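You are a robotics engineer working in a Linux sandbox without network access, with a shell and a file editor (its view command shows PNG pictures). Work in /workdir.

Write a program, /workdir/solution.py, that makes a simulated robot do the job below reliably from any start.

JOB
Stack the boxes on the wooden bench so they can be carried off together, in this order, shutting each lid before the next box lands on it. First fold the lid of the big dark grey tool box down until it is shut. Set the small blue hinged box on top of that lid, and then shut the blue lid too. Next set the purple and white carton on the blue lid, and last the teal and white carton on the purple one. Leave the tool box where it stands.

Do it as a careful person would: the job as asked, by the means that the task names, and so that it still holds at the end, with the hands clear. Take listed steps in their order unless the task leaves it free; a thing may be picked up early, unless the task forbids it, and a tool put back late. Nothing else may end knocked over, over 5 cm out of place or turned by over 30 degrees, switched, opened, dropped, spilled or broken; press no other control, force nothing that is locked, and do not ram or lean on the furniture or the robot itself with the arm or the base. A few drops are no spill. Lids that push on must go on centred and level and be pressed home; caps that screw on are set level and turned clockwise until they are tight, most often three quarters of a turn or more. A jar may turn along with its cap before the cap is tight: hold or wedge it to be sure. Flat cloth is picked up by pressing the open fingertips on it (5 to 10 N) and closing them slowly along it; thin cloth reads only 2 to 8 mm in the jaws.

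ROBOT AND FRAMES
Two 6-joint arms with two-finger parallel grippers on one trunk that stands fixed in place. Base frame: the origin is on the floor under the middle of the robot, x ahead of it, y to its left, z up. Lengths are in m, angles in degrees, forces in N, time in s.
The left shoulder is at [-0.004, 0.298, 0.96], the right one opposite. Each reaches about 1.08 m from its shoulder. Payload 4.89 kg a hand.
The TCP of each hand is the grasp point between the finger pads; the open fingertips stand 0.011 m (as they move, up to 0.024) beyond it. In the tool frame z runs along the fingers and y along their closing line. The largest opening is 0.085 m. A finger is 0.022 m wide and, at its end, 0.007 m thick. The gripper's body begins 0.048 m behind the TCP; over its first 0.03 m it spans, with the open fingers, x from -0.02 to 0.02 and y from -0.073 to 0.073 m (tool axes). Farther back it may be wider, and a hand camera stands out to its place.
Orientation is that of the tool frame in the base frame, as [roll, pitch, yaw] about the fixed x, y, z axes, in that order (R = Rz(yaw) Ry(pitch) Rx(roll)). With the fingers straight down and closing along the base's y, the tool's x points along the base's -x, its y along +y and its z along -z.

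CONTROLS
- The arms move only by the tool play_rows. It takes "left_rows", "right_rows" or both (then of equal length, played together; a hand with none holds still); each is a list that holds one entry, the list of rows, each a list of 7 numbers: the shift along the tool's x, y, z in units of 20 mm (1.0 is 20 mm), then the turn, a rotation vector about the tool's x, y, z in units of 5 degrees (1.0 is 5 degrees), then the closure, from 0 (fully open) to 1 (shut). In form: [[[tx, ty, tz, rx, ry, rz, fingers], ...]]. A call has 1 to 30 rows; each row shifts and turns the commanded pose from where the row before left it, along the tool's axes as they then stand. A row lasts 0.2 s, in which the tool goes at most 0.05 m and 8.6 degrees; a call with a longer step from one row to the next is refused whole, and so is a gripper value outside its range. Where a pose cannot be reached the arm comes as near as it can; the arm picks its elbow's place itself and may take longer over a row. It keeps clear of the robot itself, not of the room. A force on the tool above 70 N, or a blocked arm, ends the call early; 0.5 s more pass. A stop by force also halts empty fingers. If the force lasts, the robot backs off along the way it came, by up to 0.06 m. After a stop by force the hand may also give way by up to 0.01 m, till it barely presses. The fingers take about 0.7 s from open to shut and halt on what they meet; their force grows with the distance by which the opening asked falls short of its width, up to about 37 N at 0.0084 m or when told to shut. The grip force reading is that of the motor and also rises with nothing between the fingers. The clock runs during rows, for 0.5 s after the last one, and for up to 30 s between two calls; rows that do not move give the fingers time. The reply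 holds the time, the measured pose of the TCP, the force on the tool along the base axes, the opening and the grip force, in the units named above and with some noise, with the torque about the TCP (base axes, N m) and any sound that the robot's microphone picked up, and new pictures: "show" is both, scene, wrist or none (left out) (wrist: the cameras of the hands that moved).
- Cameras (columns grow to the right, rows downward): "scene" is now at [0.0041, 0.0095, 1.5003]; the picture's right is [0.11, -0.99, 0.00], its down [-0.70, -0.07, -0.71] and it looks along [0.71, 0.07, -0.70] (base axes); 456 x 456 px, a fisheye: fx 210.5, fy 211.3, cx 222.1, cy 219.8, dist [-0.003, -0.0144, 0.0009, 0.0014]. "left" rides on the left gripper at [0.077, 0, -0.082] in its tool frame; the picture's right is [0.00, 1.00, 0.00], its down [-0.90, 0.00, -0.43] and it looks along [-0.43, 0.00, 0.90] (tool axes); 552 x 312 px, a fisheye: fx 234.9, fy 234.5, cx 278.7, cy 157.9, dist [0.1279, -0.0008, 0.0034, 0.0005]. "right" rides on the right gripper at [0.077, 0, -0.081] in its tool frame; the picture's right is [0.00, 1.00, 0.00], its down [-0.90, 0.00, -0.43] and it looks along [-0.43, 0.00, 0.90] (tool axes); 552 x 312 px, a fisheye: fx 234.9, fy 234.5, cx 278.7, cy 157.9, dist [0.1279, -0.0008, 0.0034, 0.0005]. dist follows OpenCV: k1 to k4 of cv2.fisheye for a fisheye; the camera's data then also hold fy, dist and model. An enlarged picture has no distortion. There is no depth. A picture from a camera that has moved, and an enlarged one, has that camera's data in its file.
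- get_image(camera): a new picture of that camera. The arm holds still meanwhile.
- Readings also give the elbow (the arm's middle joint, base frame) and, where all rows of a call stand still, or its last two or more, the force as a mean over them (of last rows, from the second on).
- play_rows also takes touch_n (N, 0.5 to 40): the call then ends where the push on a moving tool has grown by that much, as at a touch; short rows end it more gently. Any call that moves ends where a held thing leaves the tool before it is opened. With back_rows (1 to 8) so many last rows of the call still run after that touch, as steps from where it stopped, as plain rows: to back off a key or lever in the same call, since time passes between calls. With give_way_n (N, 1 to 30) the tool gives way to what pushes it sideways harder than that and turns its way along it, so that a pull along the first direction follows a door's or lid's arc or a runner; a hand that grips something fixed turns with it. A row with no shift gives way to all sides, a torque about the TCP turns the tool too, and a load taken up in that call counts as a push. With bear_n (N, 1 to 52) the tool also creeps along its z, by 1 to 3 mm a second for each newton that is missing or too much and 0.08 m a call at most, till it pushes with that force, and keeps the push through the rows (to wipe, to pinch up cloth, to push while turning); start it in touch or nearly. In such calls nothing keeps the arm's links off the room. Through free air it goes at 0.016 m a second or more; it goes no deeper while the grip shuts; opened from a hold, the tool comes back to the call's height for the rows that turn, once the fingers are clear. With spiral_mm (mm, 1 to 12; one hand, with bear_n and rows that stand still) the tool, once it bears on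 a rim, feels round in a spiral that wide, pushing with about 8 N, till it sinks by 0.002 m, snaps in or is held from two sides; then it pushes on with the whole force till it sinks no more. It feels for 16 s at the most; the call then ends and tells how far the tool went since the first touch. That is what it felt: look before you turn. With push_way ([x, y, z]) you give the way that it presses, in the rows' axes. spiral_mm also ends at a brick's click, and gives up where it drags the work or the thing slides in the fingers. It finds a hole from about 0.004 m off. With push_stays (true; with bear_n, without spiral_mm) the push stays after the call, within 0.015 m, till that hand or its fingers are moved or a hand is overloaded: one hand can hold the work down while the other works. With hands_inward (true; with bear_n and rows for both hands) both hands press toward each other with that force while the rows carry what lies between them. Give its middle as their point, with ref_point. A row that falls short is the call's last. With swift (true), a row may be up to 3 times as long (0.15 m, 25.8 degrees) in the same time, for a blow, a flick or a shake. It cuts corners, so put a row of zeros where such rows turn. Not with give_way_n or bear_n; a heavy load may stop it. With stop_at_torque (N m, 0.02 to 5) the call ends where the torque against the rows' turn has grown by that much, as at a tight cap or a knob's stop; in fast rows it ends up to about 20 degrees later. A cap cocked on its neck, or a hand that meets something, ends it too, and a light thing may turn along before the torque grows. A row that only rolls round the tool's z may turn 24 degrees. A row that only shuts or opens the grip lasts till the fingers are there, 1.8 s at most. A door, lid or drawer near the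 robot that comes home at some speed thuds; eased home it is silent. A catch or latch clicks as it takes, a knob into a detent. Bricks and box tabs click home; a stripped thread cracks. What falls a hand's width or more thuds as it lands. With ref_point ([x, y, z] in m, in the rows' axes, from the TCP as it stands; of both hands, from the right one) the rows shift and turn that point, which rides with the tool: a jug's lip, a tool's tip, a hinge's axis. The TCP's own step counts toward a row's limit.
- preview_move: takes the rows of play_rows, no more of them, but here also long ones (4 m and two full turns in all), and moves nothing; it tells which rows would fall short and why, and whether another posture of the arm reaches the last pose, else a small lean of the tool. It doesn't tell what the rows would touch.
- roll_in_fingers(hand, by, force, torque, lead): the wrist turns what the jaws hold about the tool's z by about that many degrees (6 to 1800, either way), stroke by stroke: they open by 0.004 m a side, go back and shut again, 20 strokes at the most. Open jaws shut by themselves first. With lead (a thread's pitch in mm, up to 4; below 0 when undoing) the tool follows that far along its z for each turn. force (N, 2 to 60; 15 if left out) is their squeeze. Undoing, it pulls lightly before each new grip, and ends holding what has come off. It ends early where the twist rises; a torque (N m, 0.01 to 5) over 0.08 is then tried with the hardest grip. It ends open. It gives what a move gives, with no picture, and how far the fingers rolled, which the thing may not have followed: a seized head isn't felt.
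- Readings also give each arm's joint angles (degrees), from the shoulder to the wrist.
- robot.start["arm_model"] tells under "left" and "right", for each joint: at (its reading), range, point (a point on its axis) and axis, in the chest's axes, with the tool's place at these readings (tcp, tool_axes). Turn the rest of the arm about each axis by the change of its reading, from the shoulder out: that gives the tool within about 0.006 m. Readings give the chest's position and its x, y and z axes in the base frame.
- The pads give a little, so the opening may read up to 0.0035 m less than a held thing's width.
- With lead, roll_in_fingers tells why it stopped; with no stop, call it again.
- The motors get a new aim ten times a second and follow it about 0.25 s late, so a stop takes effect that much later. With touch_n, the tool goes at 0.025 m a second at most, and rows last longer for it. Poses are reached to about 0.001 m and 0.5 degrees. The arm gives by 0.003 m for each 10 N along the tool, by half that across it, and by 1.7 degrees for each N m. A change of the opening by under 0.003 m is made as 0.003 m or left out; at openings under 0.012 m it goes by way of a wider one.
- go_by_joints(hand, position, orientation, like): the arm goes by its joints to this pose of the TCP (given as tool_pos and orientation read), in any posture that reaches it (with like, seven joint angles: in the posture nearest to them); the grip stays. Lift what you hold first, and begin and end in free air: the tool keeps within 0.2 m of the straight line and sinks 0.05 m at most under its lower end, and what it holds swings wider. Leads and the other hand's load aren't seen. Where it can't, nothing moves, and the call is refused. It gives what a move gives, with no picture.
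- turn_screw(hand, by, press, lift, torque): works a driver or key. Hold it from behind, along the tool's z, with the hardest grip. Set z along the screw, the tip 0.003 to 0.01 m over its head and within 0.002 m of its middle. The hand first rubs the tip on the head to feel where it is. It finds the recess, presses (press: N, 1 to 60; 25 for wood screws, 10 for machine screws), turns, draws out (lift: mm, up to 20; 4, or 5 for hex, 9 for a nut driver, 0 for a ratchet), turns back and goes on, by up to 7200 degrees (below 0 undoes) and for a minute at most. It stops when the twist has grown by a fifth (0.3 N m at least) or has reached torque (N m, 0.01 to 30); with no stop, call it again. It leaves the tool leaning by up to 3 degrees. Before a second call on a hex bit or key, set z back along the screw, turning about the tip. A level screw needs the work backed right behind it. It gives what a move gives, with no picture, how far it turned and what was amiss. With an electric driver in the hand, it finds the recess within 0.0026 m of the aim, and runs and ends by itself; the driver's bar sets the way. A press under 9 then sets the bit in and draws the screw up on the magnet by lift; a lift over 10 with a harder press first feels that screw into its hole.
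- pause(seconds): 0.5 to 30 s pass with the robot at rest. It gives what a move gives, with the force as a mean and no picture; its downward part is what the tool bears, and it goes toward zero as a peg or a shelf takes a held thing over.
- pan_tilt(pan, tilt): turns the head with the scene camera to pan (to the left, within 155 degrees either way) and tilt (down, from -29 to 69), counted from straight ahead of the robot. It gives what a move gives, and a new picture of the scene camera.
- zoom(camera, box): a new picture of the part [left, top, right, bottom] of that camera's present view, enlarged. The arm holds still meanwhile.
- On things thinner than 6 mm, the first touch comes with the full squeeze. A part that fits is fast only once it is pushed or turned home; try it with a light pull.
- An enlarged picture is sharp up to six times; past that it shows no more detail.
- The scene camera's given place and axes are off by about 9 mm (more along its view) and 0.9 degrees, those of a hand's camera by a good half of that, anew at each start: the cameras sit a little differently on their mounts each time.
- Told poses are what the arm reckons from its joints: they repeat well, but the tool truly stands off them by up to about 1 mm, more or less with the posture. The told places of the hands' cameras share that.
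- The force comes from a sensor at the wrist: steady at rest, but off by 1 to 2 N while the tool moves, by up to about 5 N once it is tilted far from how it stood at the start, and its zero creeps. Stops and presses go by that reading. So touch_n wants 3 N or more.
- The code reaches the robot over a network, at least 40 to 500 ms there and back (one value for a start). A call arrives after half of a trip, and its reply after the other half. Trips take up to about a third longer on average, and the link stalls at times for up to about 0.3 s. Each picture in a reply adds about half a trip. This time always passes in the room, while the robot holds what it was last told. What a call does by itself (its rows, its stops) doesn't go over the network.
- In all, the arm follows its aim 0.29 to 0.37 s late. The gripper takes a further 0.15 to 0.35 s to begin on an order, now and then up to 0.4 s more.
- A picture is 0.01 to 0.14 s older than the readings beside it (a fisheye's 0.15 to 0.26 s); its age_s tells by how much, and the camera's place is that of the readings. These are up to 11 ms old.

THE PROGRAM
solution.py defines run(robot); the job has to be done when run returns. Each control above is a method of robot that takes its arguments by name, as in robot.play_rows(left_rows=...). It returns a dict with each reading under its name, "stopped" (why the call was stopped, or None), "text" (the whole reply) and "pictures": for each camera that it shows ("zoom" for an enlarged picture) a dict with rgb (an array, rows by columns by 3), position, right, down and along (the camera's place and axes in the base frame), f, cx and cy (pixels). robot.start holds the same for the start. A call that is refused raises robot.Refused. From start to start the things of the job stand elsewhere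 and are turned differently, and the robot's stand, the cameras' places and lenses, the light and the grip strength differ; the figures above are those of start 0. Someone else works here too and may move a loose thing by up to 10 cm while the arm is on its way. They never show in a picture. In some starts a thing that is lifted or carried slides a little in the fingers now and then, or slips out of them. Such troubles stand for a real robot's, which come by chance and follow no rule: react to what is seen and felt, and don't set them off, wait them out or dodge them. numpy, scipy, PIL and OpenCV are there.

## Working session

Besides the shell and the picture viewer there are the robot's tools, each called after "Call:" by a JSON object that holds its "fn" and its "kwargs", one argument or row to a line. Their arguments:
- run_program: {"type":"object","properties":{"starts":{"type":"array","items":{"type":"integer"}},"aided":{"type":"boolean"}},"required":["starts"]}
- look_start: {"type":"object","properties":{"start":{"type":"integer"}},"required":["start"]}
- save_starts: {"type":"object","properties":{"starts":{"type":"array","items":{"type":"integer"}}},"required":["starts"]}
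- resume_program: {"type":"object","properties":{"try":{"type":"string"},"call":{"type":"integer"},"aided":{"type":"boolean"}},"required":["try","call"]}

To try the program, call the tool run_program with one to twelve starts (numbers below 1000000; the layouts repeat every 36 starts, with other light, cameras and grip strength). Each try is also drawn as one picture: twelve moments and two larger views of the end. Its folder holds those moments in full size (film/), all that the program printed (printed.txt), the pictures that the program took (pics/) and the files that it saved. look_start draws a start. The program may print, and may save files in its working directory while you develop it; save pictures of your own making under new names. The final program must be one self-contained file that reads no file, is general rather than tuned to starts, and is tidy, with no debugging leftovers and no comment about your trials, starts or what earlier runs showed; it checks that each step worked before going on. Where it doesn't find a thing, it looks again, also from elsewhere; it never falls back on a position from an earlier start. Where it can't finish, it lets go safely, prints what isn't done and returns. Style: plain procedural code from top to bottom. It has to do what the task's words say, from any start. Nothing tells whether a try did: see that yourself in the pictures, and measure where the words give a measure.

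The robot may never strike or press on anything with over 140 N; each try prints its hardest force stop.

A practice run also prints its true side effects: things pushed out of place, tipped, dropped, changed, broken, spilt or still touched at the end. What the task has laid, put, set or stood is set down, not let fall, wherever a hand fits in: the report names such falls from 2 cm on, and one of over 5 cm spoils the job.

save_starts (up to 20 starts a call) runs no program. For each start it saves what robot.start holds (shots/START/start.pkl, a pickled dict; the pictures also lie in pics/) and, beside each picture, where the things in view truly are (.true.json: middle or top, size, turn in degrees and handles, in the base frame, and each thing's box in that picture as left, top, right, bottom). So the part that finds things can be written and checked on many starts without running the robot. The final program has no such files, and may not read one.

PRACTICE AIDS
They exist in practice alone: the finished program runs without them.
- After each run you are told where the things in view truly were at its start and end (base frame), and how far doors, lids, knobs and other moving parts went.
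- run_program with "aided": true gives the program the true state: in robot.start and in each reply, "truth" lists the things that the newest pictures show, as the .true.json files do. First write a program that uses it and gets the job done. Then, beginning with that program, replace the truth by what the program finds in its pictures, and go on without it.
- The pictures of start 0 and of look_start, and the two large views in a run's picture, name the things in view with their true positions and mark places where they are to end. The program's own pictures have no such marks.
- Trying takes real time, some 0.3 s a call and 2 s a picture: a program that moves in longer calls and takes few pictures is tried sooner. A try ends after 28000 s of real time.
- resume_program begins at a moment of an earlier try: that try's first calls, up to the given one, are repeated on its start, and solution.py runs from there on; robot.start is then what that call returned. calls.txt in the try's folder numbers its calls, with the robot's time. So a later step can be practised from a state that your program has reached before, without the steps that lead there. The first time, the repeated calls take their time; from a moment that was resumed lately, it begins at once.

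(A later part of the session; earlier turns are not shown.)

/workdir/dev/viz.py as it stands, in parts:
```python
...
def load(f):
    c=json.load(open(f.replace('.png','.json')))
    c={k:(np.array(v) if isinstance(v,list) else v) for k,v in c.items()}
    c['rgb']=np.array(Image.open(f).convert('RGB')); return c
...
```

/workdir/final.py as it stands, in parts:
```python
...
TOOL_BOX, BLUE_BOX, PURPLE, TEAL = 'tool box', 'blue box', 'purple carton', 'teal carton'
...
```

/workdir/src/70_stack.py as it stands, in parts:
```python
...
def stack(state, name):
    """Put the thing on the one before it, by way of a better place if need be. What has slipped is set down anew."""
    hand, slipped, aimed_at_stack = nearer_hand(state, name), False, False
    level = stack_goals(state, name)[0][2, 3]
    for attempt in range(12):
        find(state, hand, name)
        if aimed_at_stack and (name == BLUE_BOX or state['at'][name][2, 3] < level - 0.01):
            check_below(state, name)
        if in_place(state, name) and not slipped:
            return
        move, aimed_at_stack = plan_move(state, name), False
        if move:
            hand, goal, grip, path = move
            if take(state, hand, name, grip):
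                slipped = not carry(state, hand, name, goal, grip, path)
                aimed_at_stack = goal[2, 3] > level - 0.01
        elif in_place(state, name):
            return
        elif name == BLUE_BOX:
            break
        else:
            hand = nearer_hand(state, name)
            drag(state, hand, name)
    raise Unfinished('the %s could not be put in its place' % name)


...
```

```bash
cd /workdir && cat src/50_plan.py; cat dev/hooks.py; cat dev/lv.py; cat build.sh
```

```text
# ---------------------------------------------------------------- planning a carry

HELD_WIDTH = {BLUE_BOX: 0.003, PURPLE: 0.06, TEAL: 0.06}
LOOSE_WIDTH = {BLUE_BOX: 0.035, PURPLE: 0.08, TEAL: 0.08}
LIFT = {BLUE_BOX: 0.068, PURPLE: 0.033, TEAL: 0.033}
APPROACH = 0.055


def grips(name):
    """Tool poses in the thing's frame, the more upright first: across a carton, or on a side wall of the blue box."""
    _, y, z = SIZE[name]
    middles = [[0.028, y - 0.002, z - 0.021], [0.028, 0.002 - y, z - 0.021]] if name == BLUE_BOX else [[0, 0, z - 0.016]]
    return [backed(pose(middle, pointing(0, lean, roll)), tip_ahead(HELD_WIDTH[name]) - 0.013)
            for lean in sorted(range(-50, 51, 5), key=abs) for middle in middles for roll in (0, 180)]


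def grip_fits(hand, name, T, grip, blocks):
    """Whether the open hand can come to this grip on the thing at T, and leave it."""
    tool = T @ grip
    if joints_for(hand, tool, 22.0) is None or joints_for(hand, shifted(tool, UP * LIFT[name]), 19.0) is None:
        return False
    own = blocks_of(name, T, LID_OPEN)
    body = block(T, [-SIZE[name][0], -SIZE[name][1], 0], np.array(SIZE[name]) - [0, 0, 0.008 * (name == BLUE_BOX)])
    way = [backed(tool, d) for d in (APPROACH, APPROACH / 2, 0)]
    return (clearance(hand, way, LOOSE_WIDTH[name], blocks + own[1:]) > 0.005
            and clearance(hand, way[2:], HELD_WIDTH[name], [], [body]) > 0.001)


def load_gaps(name, grip, poses, blocks):
    """For each pose and block, the gap to the held thing, which may droop and slide in the fingers."""
    load, middle = skin(name, LID_OPEN), pose(grip[:3, 3])
    droop = 12 * np.sign(grip[1, 3]) if name == BLUE_BOX else 0
    load = swept(load, [np.eye(4), middle @ pose(UP * -0.013, turn('x', droop)) @ inverse(middle)])
    balls = swept(load, poses)
    return np.column_stack([gaps(balls, obstacle).reshape(len(poses), -1).min(axis=1) for obstacle in blocks])


def carry_path(hand, name, start, goal, grip, blocks):
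    """Level poses of the held thing from just above start to just above goal, or None."""
    a, b = (np.append(T[:3, 3] + UP * LIFT[name], yaw_of(T)) for T in (start, goal))
    ends = [standing(x, y, yaw, z) for x, y, z, yaw in (a, b)]
    at_start, at_goal = load_gaps(name, grip, ends, blocks) - 0.003
    arm_room = min(0.02, *(clearance(hand, [T @ grip], HELD_WIDTH[name], blocks) - 0.003 for T in ends))
    rolls = [joints_for(hand, T @ grip)[5] for T in ends]
    b[3] = a[3] + min((wrap(b[3] - a[3]) + k for k in (0, 360, -360)),
                      key=lambda turned: abs(rolls[1] - rolls[0] - SIDE[hand] * turned))
    shoulder = SHOULDER[:2] * [1, SIDE[hand]]
    chance = np.random.default_rng(0)
    for attempt in range(80):
        draw, corners = min(1.0, attempt / 40), [a]
        for share in (0.15, 0.85):
            via = a + (b - a) * np.clip(share + draw * chance.normal(0, 0.3, 4), 0, 1)
            via[:2] += unit(shoulder - via[:2]) * draw * chance.uniform(0, 0.12) + draw * chance.normal(0, 0.03, 2)
            via[2] = max(a[2], b[2]) + 0.015 - draw * chance.uniform(0, 0.15) * (share < 0.5) * (b[2] > a[2] + 0.05)
            corners.append(via)
        values = [a]
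        for p, q in zip(corners, corners[1:] + [b]):
            n = int(max(np.linalg.norm(q[:3] - p[:3]) / 0.025, abs(q[3] - p[3]) / 6)) + 1
            values += [p + (q - p) * k / n for k in range(1, n + 1)]
        path = [standing(x, y, yaw, z) for x, y, z, yaw in values]
        tools = [T @ grip for T in path]

        # Only near its ends may the way run as close to an obstacle as those do.
        growth = 0.002 * (1 - draw) * np.arange(len(path))[:, None]
        room = np.minimum(0.025, np.minimum(at_start + growth, at_goal + growth[::-1]))
        if (joints_along(hand, tools) and np.all(load_gaps(name, grip, path, blocks) >= room)
                and clearance(hand, tools, HELD_WIDTH[name], blocks) >= arm_room):
            return path
    return None


def plan_carry(hand, name, start, goals, blocks, suits=lambda goal: True):
    """The first suitable goal that some grip serves, with that grip and the way there, or None."""
    usable = [grip for grip in grips(name) if grip_fits(hand, name, start, grip, blocks)]
    for goal in goals if usable else ():
        serving = [grip for grip in usable if grip_fits(hand, name, goal, grip, blocks)]
        for grip in serving if serving and suits(goal) else ():
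            path = carry_path(hand, name, start, goal, grip, blocks)
            if path:
                return goal, grip, path
    return None


def stack_goals(state, name):
    """Poses on the stack for the thing, the better first. The blue box goes flat beside the lid's handle."""
    below = ORDER[ORDER.index(name) - 1]
    top = state['at'][below] @ pose(UP * top_of(below))
    if name == BLUE_BOX:
        return [top @ standing(0, -HANDLE[1] - SIZE[name][0] - 0.004, 90, 0)]
    turns = (0, -15, 15, -30, 30) if name == TEAL else (75, 60, 90, 45, 0)
    inward = 0.012 if name == PURPLE else 0
    return [top @ standing(inward, 0, yaw + half, 0) for yaw in turns for half in (0, 180)]


def clutter_gap(state, name, poses):
    """How near the thing comes to the tools on the bench at these poses."""
    points = BENCH_GRID[state['clutter'] > 0]
    return gap(np.column_stack([points, np.zeros(len(points))]), [blocks_of(name, T)[0] for T in poses])


def bench_spots(state, hand, name, yaws):
    """Free poses on the bench on this hand's side of the tool box, the nearer first."""
    things, load = obstacles(state, [name])[1:], skin(name, LID_OPEN)
    places = [apply(state['at'][TOOL_BOX], [x, SIDE[hand] * y, 0])
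              for x in np.arange(-0.04, 0.18, 0.035) for y in np.arange(0.28, 0.54, 0.035)]
    for x, y, _ in sorted(places, key=lambda p: np.linalg.norm(p - state['at'][name][:3, 3])):
        for T in (standing(x, y, yaw) for yaw in yaws):
            if gap(swept(load, [T]), things) > 0.04 and clutter_gap(state, name, [T]) > 0.03:
                yield T


def lid_spots(state, name, yaws):
    """Poses for a carton before the handle of the tool box, where one hand can leave it for the other."""
    box, others = state['at'][TOOL_BOX], obstacles(state, [name, TOOL_BOX])
    places = [apply(box, [-0.064, y, top_of(TOOL_BOX)]) for y in np.arange(0, 0.13, 0.03)]
    for x, y, z in sorted(places, key=lambda p: abs(p[1] - 0.02)):
        for T in (standing(x, y, yaw, z) for yaw in yaws):
            load = swept(skin(name), [T])
            if gap(load, blocks_of(TOOL_BOX, box)[2:]) > 0.006 and gap(load, others) > 0.03:
                yield T


def around(T, distance):
    """The pose, and poses as far off it as a thing may come to stand."""
    return [T] + [standing(T[0, 3] + distance, T[1, 3], yaw_of(T) + 1000 * k * distance, T[2, 3]) for k in (1, -1)]


def plan_move(state, name):
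    """The hand, goal, grip and path of the next carry: to the stack, or else to a place that leads there."""
    T, blocks, goals = state['at'][name], obstacles(state, [name]), stack_goals(state, name)
    hands = sorted(SIDE, key=lambda hand: -SIDE[hand] * (T[1, 3] - 0.08))
    able = [hand for hand in hands if any(grip_fits(hand, name, goal, grip, blocks) for goal in goals for grip in grips(name))]
    for hand in able:
        plan = plan_carry(hand, name, T, goals, blocks)
        if plan:
            return (hand, *plan)
    yaws = sorted(range(0, 360, 20), key=lambda yaw: abs(wrap(yaw - yaw_of(T))))
    stops = [(hand, bench_spots(state, hand, name, yaws)) for hand in able if hand == hands[0]]
    if name != BLUE_BOX:
        stops += [(hand, lid_spots(state, name, yaws)) for hand in reversed(able)]
    for second, spots in stops:
        plan = plan_carry(hands[0], name, T, spots, blocks,
                          lambda spot: all(plan_carry(second, name, near, goals, blocks) for near in around(spot, 0.004)))
        if plan:
            return (hands[0], *plan)
    return None


def fingertip_poses(hand, point, blocks, touched, room=0.01, least_bend=24.0):
    """Tool poses that put the shut fingertips on a level surface at the point, the more upright first."""
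    ahead = np.degrees(np.arctan2(point[1] - SIDE[hand] * SHOULDER[1], point[0]))
    for lean, heading, roll in itertools.product(range(0, 71, 5), sorted(range(-70, 71, 10), key=abs), (0, 180, 90, -90)):
        T = backed(pose(point + UP * 0.008 * np.sin(np.radians(lean)), pointing(ahead + heading, lean, roll)), tip_ahead(0))
        if (lean or not heading) and joints_for(hand, T, least_bend) is not None \
                and clearance(hand, [shifted(T, UP * 0.03), T], 0, blocks, touched) > room:
            yield T


def drag_ways(state, hand, name):
    """Ways over the bench to where the carton can be gripped, the shorter and roomier first."""
    T, load, blocks = state['at'][name], skin(name), obstacles(state, [name])
    goals = (goal for goal in bench_spots(state, hand, name, [yaw_of(T)]) if difference(T, goal)[0] > 0.03 and all(
        any(grip_fits(hand, name, near, grip, blocks) for grip in grips(name)[:30]) for near in around(goal, 0.012)))
    ways = []
    for goal in itertools.islice(goals, 12):
        for share in ([0.5, 0.5, 0], [0.2, 0.6, 0], [0.1, 0.4, 0], [0, 0.6, 0], [0, 1, 0], [0.6, 0, 0], [1, 0, 0]):
            way = [T] + through([T, shifted(T, (goal - T)[:3, 3] * share), goal], 0.008)
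            room = np.array([[gap(swept(load, [step]), blocks[1:]), clutter_gap(state, name, [step])] for step in way])
            if room[:, 0].min() > min(0.007, room[0, 0] - 0.002):
                ways.append((len(way) + 400 * np.maximum(0.02 - room, 0).sum(), way))
    return [way for _, way in sorted(ways, key=lambda scored: scored[0])]


def plan_drag(state, hand, name):
    """Tool poses that draw a carton by its top toward where it can be gripped, and its pose there, or None."""
    T, blocks, ways = state['at'][name], obstacles(state, [name]), drag_ways(state, hand, name)
    middle, corners = ring(0.02, 0, top_of(name))[::2], ring(0.037, 0.021, top_of(name))
    for points, room, least_bend in (([middle.mean(axis=0), *middle], 0.01, 24.0), (corners, 0.002, 17.0)):
        touches = [touch for point in apply(T, points) for touch in itertools.islice(
            fingertip_poses(hand, point, blocks, blocks_of(name, T), room, least_bend), 30)]
        for way, touch in itertools.product(ways + [way[:7] for way in ways], touches):
            tools = [step @ inverse(T) @ touch for step in way]
            if clearance(hand, tools[::2], 0, blocks) > 0.8 * room:
                return tools, way[-1]
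    return None


# ================= development hooks (not part of the final program)
import pickle, time as _time, traceback
LOG = []
TRUTH = {}
NAME = {PURPLE: 'staple carton', TEAL: 'anchor carton', BLUE_BOX: 'lunch box', TOOL_BOX: 'tool box'}
_S = {}
WATCH = set()
def _note(reply):
    for t in reply.get('truth') or []:
        TRUTH[t['name']] = t
class _Robot:
    def __init__(self, robot): self.r = robot; self.start = robot.start; self.Refused = robot.Refused; self.n = 0; _note(robot.start)
    def __getattr__(self, k):
        f = getattr(self.r, k)
        def g(**kw):
            reply = f(**kw); _note(reply); self.n += 1
            if k == 'play_rows' and reply['stopped'] and 'changed by as much' not in reply['stopped']: _p('   STOP', reply['stopped'][:150])
            heard = [l for l in reply['text'].split('\n') if l.startswith('heard')]
            if heard: _p('   ', heard)
            if k == 'play_rows' and WATCH & {f.name for f in traceback.extract_stack()}:
                h = 'left' if 'left_rows' in kw else 'right'
                tr = lambda n: TRUTH.get(n, {})
                _p('   w', len(kw[h + '_rows'][0]), 'tcp', reply[h + '_tool_pos'], 'F', reply[h + '_ft_force'], 'T', reply[h + '_ft_torque'], 'w', reply[h + '_grip_width'], 'box', tr('tool box').get('centre'), tr('tool box').get('yaw'), 'lid', tr('second tool box lid').get('now'), *(['blue', tr('lunch box').get('centre'), tr('lunch box').get('yaw'), tr('lunch box').get('tilt'), tr('lunch box lid').get('now')] if h == 'right' else []))
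            return reply
        return g
_out = open('trace.txt', 'w')
def _p(*a):
    s = _S.get('state')
    print('%3d %5.0f' % (s['robot'].n, s['reply']['time']) if s else '', *a, file=_out, flush=True)
def _true(name):
    t = TRUTH.get(NAME[name])
    if t is None: return None
    return np.array([*t['centre'][:2], t['foot_top_z'][0], t['yaw'] + (90 if name in HINGE else 0), t['tilt']])
def _err(name, T):
    t = _true(name)
    if T is None: return 'none'
    s = '(%.3f %.3f %.3f %.0f)' % (*T[:3, 3], yaw_of(T))
    tilt = np.degrees(np.arccos(min(1, T[2, 2])))
    mid = apply(T, UP * SIZE[name][2] / 2)
    if t is not None: s += ' err %.1f %.1f %.1f yaw %.1f tilt %.0f/%d' % (*((mid[:2] - t[:2]) * 1000), (mid[2] - TRUTH[NAME[name]]['centre'][2]) * 1000, wrap(yaw_of(T) - t[3]), tilt, t[4])
    return s
def _wrap(fname, after):
    f = globals()[fname]
    def g(*a, **kw):
        t0 = _time.process_time(); r = f(*a, **kw); after(r, _time.process_time() - t0, *a, **kw); return r
    globals()[fname] = g
def _keep(r, dt, state, camera, points):
    LOG.append({'n': state['robot'].n, 'camera': camera, 'view': {k: v for k, v in r.items() if k not in ('hsv', 'rgb')}, 'jpg': cv2.imencode('.png', r['rgb'])[1], 'truth': {k: dict(v) for k, v in TRUTH.items()},
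                'at': dict(state['at']), 'lid': dict(state['lid']), 'tool': None if camera == 'scene' else measured(state, camera), 'by': traceback.extract_stack()[-3].name})
_wrap('look', _keep)
def _fit(r, dt, view, mask, hidden, parts, place, *a, **k):
    by = [f.name for f in traceback.extract_stack()]
    LOG[-1].setdefault('fits', []).append((place(r[0]), parts, r[1], r[2]))
    if 'search' not in by: _p('   fit', [b for b in by if b not in ('g', 'fit_thing', '_fit')][-1], np.round(r[0], 4), 'q %.2f s %.2f' % r[1:])
_wrap('fit', _fit)
_wrap('search', lambda r, dt, s, v, n: r[0] is not None and _p('   search', n, _err(n, r[0]), 'q %.2f s %.2f %.1fs' % (r[1], r[2], dt)))
_wrap('calibrate', lambda r, dt, s, h: _p('calibrate', h, np.round(s['correction'][h][:3, 3] * 1000, 1)))
_wrap('inspect', lambda r, dt, s, h, n: _p('inspect', h, n, r))
_wrap('find_handle', lambda r, dt, s, h: _p('handle', r, _err(TOOL_BOX, s['at'][TOOL_BOX])))
_wrap('press_lid', lambda r, dt, s, h, n, x, y: _p('press', n, r, [t['now'] for k, t in TRUTH.items() if 'lid' in k]))
_wrap('fold_tool_lid', lambda r, dt, s: _p('fold tool', r, _err(TOOL_BOX, s['at'][TOOL_BOX]), [t['now'] for k, t in TRUTH.items() if 'lid' in k]))
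_wrap('fold_blue_lid', lambda r, dt, s: _p('fold blue', _err(BLUE_BOX, s['at'][BLUE_BOX]), [t['now'] for k, t in TRUTH.items() if 'lid' in k]))
_wrap('plan_move', lambda r, dt, s, n: _p('plan', n, r and ('%s goal (%.3f %.3f %.3f %.0f) grip (%.2f %.2f) lean %.0f' % (r[0], *r[1][:3, 3], yaw_of(r[1]), *r[2][:2, 3], np.degrees(np.arccos(-r[2][2, 2])))), '%.1fs' % dt))
_wrap('take', lambda r, dt, s, h, n, g: _p('take', n, r, 'w', opening(s, h), s['reply'][h + '_grasp_force'], 'Fz', s['reply'][h + '_ft_force'][2], _err(n, measured(s, h) @ inverse(g))))
_wrap('grip_seen', lambda r, dt, s, h, n, g: _p('in hand', 'w', opening(s, h), s['reply'][h + '_grasp_force'], 'Fz', s['reply'][h + '_ft_force'][2], 'nominal', _err(n, measured(s, h) @ inverse(g)).split(')')[1], '| seen', 'none' if r is g else _err(n, measured(s, h) @ inverse(r)).split(')')[1]))
_wrap('carry', lambda r, dt, s, h, n, *a: _p('carried', n, r, _err(n, s['at'][n])))
_wrap('drag', lambda r, dt, s, h, n: _p('dragged', n, _err(n, s['at'][n]), '%.1fs' % dt))
_wrap('survey', lambda r, dt, s: _p('survey', [(n, _err(n, T)) for n, T in s['at'].items()], 'scene', np.round(s['correction']['scene'][:3, 3] * 1000)))
_wrap('plan_drag', lambda r, dt, s, h, n: r and _p('dragplan', np.round(s['at'][n][:2, 3], 3), '->', np.round(r[1][:2, 3], 3), 'lean %.0f' % np.degrees(np.arccos(-r[0][0][2, 2])), '%.1fs' % dt))
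def _first(r, dt, robot): _S['state'] = r
_wrap('first_state', _first)
_run = run
def run(robot):
    try:
        _run(_Robot(robot))
    finally:
        s = _S['state']
        _p('end', [(n, _true(n)) for n in ORDER])
        pickle.dump(LOG, open('log.pkl', 'wb')); pickle.dump({k: v for k, v in s.items() if k not in ('robot', 'reply')}, open('state.pkl', 'wb'))
"""python3 dev/lv.py run out cols size n1 n2 ... (call numbers or 'by' names); draws logged views with fits"""
import sys, pickle, glob, cv2, numpy as np
sys.path.insert(0, '/workdir')
import final as F
run, out, cols, size = sys.argv[1], sys.argv[2], int(sys.argv[3]), int(sys.argv[4])
d = sorted(glob.glob('/workdir/runs/%s*' % run))[0]
LOG = pickle.load(open(d + '/log.pkl', 'rb'))
want = sys.argv[5:]
ims = []
for e in LOG:
    if want and str(e['n']) not in want and e['by'] not in want: continue
    rgb = cv2.imdecode(e['jpg'], 1).copy(); v = dict(e['view'], rgb=rgb)
    for T, parts, q, s in e.get('fits', []):
        for p in parts:
            c = cv2.convexHull(np.clip(F.project(v, F.apply(T, p)), -5000, 5000).astype(np.int32))
            cv2.polylines(rgb, [c], True, (255, 0, 0) if q > 0.6 else (255, 255, 0), 1)
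    im = cv2.resize(rgb, (size, size), interpolation=cv2.INTER_AREA)
    cv2.putText(im, '%d %s %s %s' % (e['n'], e['camera'], e['by'], ' '.join('%.2f' % f[2] for f in e.get('fits', [])[:4])), (3, 14), 0, 0.45, (255, 0, 255), 1)
    ims.append(im)
while len(ims) % cols: ims.append(np.zeros_like(ims[0]))
M = np.vstack([np.hstack(ims[i:i + cols]) for i in range(0, len(ims), cols)])
cv2.imwrite(out, M[..., ::-1]); print(M.shape)
#!/bin/sh
cd /workdir
cat src/*.py > final.py
if [ "$1" = final ]; then cp final.py solution.py; else cat final.py dev/hooks.py $1 > solution.py; fi
python3 -m py_compile solution.py && python3 -m pyflakes final.py 2>/dev/null
wc -l final.py
```

```bash
cd /workdir && python3 dev/lv.py 033_start17 dev/out.png 3 450 find_handle
```

```text
(1800, 1350, 3)
```

View /workdir/dev/out.png

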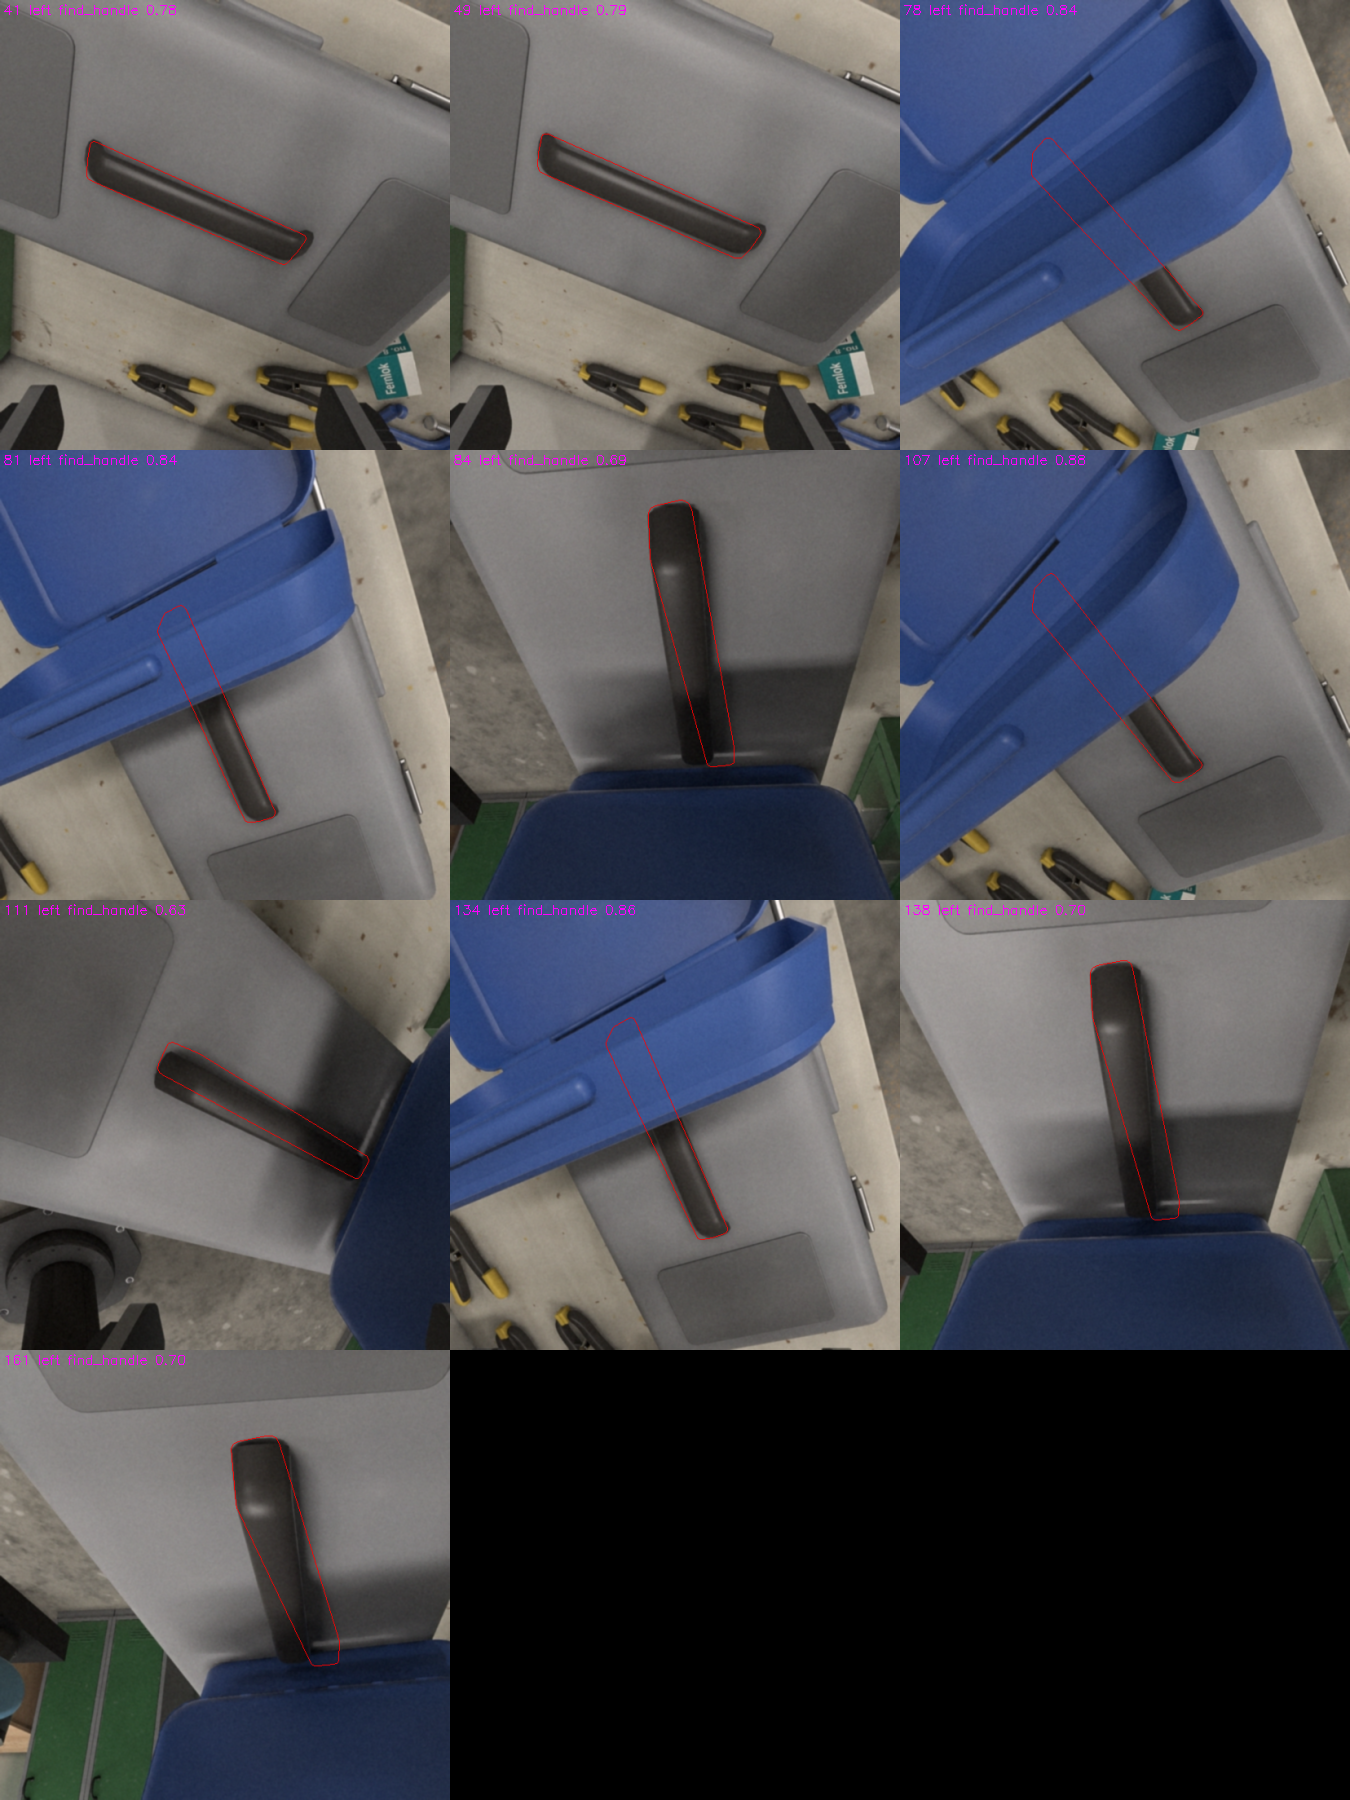

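```bash
cd /workdir && python3 - <<'E'
import re
p='src/70_stack.py'; s=open(p).read()
s=s.replace("if aimed_at_stack and (name == BLUE_BOX or state['at'][name][2, 3] < level - 0.01):","if aimed_at_stack and state['at'][name][2, 3] < level - 0.01:")
open(p,'w').write(s)
E
./build.sh; ls start0/pics; cat start0/pics/000_scene.json | head -40; cat dev/sm.py
```

```text
1293 final.py
000_left.json
000_left.png
000_right.json
000_right.png
000_scene.json
000_scene.png
{"position": [0.0041, 0.0095, 1.5003], "right": [0.1053, -0.9944, 0.0], "down": [-0.7008, -0.0742, -0.7095], "along": [0.7055, 0.0747, -0.7048], "f": 210.5, "cx": 222.1, "cy": 219.8, "fy": 211.3, "dist": [-0.003, -0.0144, 0.0009, 0.0014], "model": "fisheye", "age_s": 0.175}"""one-line summaries of runs: dev/sm.py 019"""
import sys,glob,re,pickle,numpy as np
for d in sorted(sum((glob.glob('/workdir/runs/%s*'%p) for p in sys.argv[1:]),[])):
    L=open(d+'/trace.txt').read().split('\n'); ev=[]
    for l in L:
        w=l[10:].strip().replace(' carton','').replace('blue box','blue').replace('tool box','tool')
        if w.startswith('plan'):
            m=re.search(r'plan (\w+) (\w+) goal \(\S+ \S+ (\S+) .*lean (\d+)',w)
            ev.append('%s:%s%s%s'%(m[1][0],m[2][0].upper(),m[4],'b' if m[3]=='0.900' else 'L' if m[3]=='1.079' and m[1]!='blue' else '') if m else 'noplan')
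        elif w.startswith('take') and 'False' in w: ev.append('NOTAKE')
        elif 'STOP' in w: ev.append('SLIP%s'%re.search(r'row (\d+)',w)[1] if 'left the tool' in w else 'STOP[%s]'%w[5:60])
        elif 'thud' in w: ev.append('thud')
        elif w.startswith('dragged'): ev.append('drag(%s)'%' '.join(w.split('err')[1].split()[:5]) if 'err' in w else 'drag')
        elif re.match(r'(inspect|handle|press|fold tool).*False',w): ev.append('!'+w[:22])
        elif w.startswith('in hand'):
            m=re.search(r'nominal +err (\S+) (\S+) (\S+) yaw (\S+) tilt \S+/(\d+)',w)
            if 'none' in w: ev.append('unseen')
            if m and (np.hypot(float(m[1]),float(m[2]))>7 or int(m[5])>11): ev.append('slid(%s,%s,%s,t%s)'%m.group(1,2,3,5))
    print(d[14:],' '.join(ev))
```

View /workdir/start0/pics/000_scene.png

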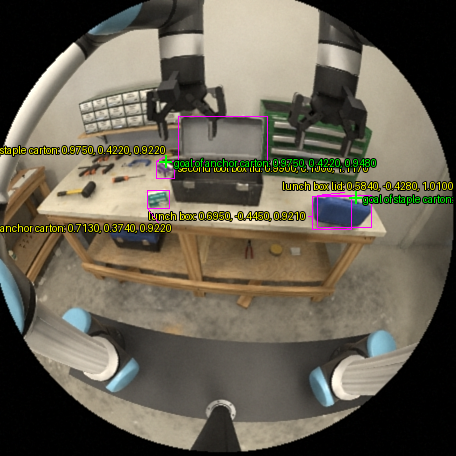

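```bash
cd /workdir && ls shots | head -50 | tr '\n' ' '; ls shots/0/pics; cat shots/0/pics/000_scene.true.json | head -c 3500; python3 - <<'E'
import pickle,glob
d=sorted(glob.glob('/workdir/runs/033_start19*'))[0]
L=pickle.load(open(d+'/log.pkl','rb'))
for k,v in L[-1]['truth'].items(): print(k,v)
E
```

```text
0 1 10 11 12 13 14 15 16 17 18 19 2 20 21 22 23 24 25 26 27 28 29 3 30 31 32 33 34 35 4 5 6 7 8 9 000_left.json
000_left.png
000_left.true.json
000_right.json
000_right.png
000_right.true.json
000_scene.json
000_scene.png
000_scene.true.json
{"time_s": 0.0, "things": [{"name": "second tool box lid", "centre": [0.99, 0.1, 1.117], "handles": [[0.982, 0.1, 1.229]], "moves": "turns", "axis": [0.0, 1.0, 0.0], "pivot": [0.921, 0.1, 1.024], "now": 105.0, "shut_open": [0.0, 105.0], "box": [178, 116, 267, 161]}, {"name": "lunch box", "centre": [0.695, -0.445, 0.921], "size": [0.21, 0.138, 0.043], "yaw": 81.0, "tilt": 0, "foot_top_z": [0.9, 0.943], "box": [312, 196, 351, 229]}, {"name": "lunch box lid", "centre": [0.584, -0.428, 1.01], "handles": [[0.583, -0.428, 1.081]], "moves": "turns", "axis": [-0.15, -0.99, 0.0], "pivot": [0.625, -0.434, 0.944], "now": 105.0, "shut_open": [0.0, 105.0], "box": [317, 195, 371, 227]}, {"name": "staple carton", "centre": [0.975, 0.422, 0.922], "size": [0.09, 0.06, 0.045], "yaw": 49.0, "tilt": 0, "foot_top_z": [0.9, 0.945], "box": [156, 161, 174, 178]}, {"name": "anchor carton", "centre": [0.713, 0.374, 0.922], "size": [0.09, 0.06, 0.045], "yaw": 113.0, "tilt": 0, "foot_top_z": [0.9, 0.945], "box": [147, 190, 169, 208]}]}second tool box lid {'name': 'second tool box lid', 'centre': [0.718, 0.105, 1.067], 'handles': [[0.612, 0.105, 1.03]], 'moves': 'turns', 'axis': [0.0, 1.0, 0.0], 'pivot': [0.825, 0.105, 1.024], 'now': -0.0, 'shut_open':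 [0.0, 105.0]}
lunch box {'name': 'lunch box', 'centre': [0.714, -0.049, 1.101], 'size': [0.21, 0.138, 0.043], 'yaw': -3.0, 'tilt': 0, 'foot_top_z': [1.079, 1.123]}
lunch box lid {'name': 'lunch box lid', 'centre': [0.713, -0.051, 1.146], 'handles': [[0.71, -0.121, 1.13]], 'moves': 'turns', 'axis': [-1.0, 0.04, 0.0], 'pivot': [0.717, 0.022, 1.124], 'now': -0.0, 'shut_open': [0.0, 105.0]}
staple carton {'name': 'staple carton', 'centre': [0.713, -0.041, 1.176], 'size': [0.09, 0.06, 0.045], 'yaw': 162.0, 'tilt': 0, 'foot_top_z': [1.154, 1.199]}
anchor carton {'name': 'anchor carton', 'centre': [0.71, -0.041, 1.221], 'size': [0.09, 0.06, 0.045], 'yaw': 162.0, 'tilt': 0, 'foot_top_z': [1.199, 1.244]}
tool box {'name': 'tool box', 'centre': [0.719, 0.105, 0.961], 'size': [0.4, 0.208, 0.123], 'yaw': -90.0, 'tilt': 0, 'foot_top_z': [0.9, 1.023]}
key blank drawer {'name': 'key blank drawer', 'centre': [1.148, 0.342, 1.247], 'handles': [[1.028, 0.342, 1.246]], 'moves': 'slides', 'axis': [-1.0, 0.0, 0.0], 'now': -0.0, 'shut_open': [0.0, 0.16]}
cord cleat drawer {'name': 'cord cleat drawer', 'centre': [1.148, 0.342, 1.172], 'handles': [[1.028, 0.342, 1.17]], 'moves': 'slides', 'axis': [-1.0, 0.0, 0.0], 'now': 0.0, 'shut_open': [0.0, 0.16]}
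mending plate drawer {'name': 'mending plate drawer', 'centre': [1.148, 0.342, 1.322], 'handles': [[1.028, 0.342, 1.32]], 'moves': 'slides', 'axis': [-1.0, 0.0, 0.0], 'now': -0.0, 'shut_open': [0.0, 0.16]}
closet rod socket drawer {'name': 'closet rod socket drawer', 'centre': [1.148, 0.457, 1.247], 'handles': [[1.028, 0.457, 1.246]], 'moves': 'slides', 'axis': [-1.0, 0.0, 0.0], 'now': 0.0, 'shut_open': [0.0, 0.16]}
stair button drawer {'name': 'stair button drawer', 'centre': [1.148, 0.457, 1.172], 'handles': [[1.028, 0.457, 1.17]], 'moves': 'slides', 'axis': [-1.0, 0.0, 0.0], 'now': 0.0, 'shut_open': [0.0, 0.16]}
spring clamp {'name': 'spring clamp', 'centre': [1.182, 0.359, 0.912], 'size': [0.152, 0.043, 0.023], 'yaw': -90.0, 'tilt': 2, 'foot_top_z': [0.899, 0.926], 'handles': [[1.16, 0.395, 0.911]]}
hinge pin drawer {'name': 'hinge pin drawer', 'centre': [1.148, 0.457, 1.322], 'handles': [[1.028, 0.457, 1.32]], 'moves': 'slides', 'axis': [-1.0, 0.0, 0.0], 'now': 0.0, 'shut_open': [0.0, 0.16]}
top fitting chest drawer {'name': 'top fitting chest drawer', 'centre': [1.016, -0.45, 1.18], 'handles': [[0.908, -0.45, 1.202]], 'moves': 'slides', 'axis': [-1.0, 0.0, 0.0], 'now': 0.0, 'shut_open': [0.0, 0.215]}
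second fitting chest drawer {'name': 'second fitting chest drawer', 'centre': [1.016, -0.45, 1.111], 'handles': [[0.908, -0.45, 1.132]], 'moves': 'slides', 'axis': [-1.0, 0.0, 0.0], 'now': 0.0, 'shut_open': [0.0, 0.215]}
third fitting chest drawer {'name': 'third fitting chest drawer', 'centre': [1.016, -0.45, 1.041], 'handles': [[0.908, -0.45, 1.062]], 'moves': 'slides', 'axis': [-1.0, 0.0, 0.0], 'now': 0.0, 'shut_open': [0.0, 0.215]}
bottom fitting chest drawer {'name': 'bottom fitting chest drawer', 'centre': [1.012, -0.45, 0.959], 'handles': [[0.908, -0.45, 0.993]], 'moves': 'slides', 'axis': [-1.0, 0.0, 0.0], 'now': 0.0, 'shut_open': [0.0, 0.215]}
cross screwdriver {'name': 'cross screwdriver', 'centre': [0.81, 0.635, 0.915], 'size': [0.204, 0.034, 0.031], 'yaw': -70.0, 'tilt': 0, 'foot_top_z': [0.9, 0.931], 'handles': [[0.791, 0.688, 0.915]]}
rubber mallet {'name': 'rubber mallet', 'centre': [0.71, 0.92, 0.929], 'size': [0.319, 0.101, 0.058], 'yaw': -85.0, 'tilt': 0, 'foot_top_z': [0.9, 0.958], 'handles': [[0.701, 1.02, 0.915]]}
g clamp {'name': 'g clamp', 'centre': [1.16, 0.6, 0.913], 'size': [0.194, 0.099, 0.027], 'yaw': -90.0, 'tilt': 0, 'foot_top_z': [0.9, 0.927], 'handles': [[1.198, 0.575, 0.91]]}
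mirror clip drawer {'name': 'mirror clip drawer', 'centre': [1.148, 0.572, 1.172], 'handles': [[1.028, 0.572, 1.17]], 'moves': 'slides', 'axis': [-1.0, 0.0, 0.0], 'now': -0.0, 'shut_open': [0.0, 0.16]}
finger pull drawer {'name': 'finger pull drawer', 'centre': [1.148, 0.572, 1.247], 'handles': [[1.028, 0.572, 1.246]], 'moves': 'slides', 'axis': [-1.0, 0.0, 0.0], 'now': 0.0, 'shut_open': [0.0, 0.16]}
door roller drawer {'name': 'door roller drawer', 'centre': [1.148, 0.687, 1.172], 'handles': [[1.028, 0.688, 1.17]], 'moves': 'slides', 'axis': [-1.0, 0.0, 0.0], 'now': 0.0, 'shut_open': [0.0, 0.16]}
```

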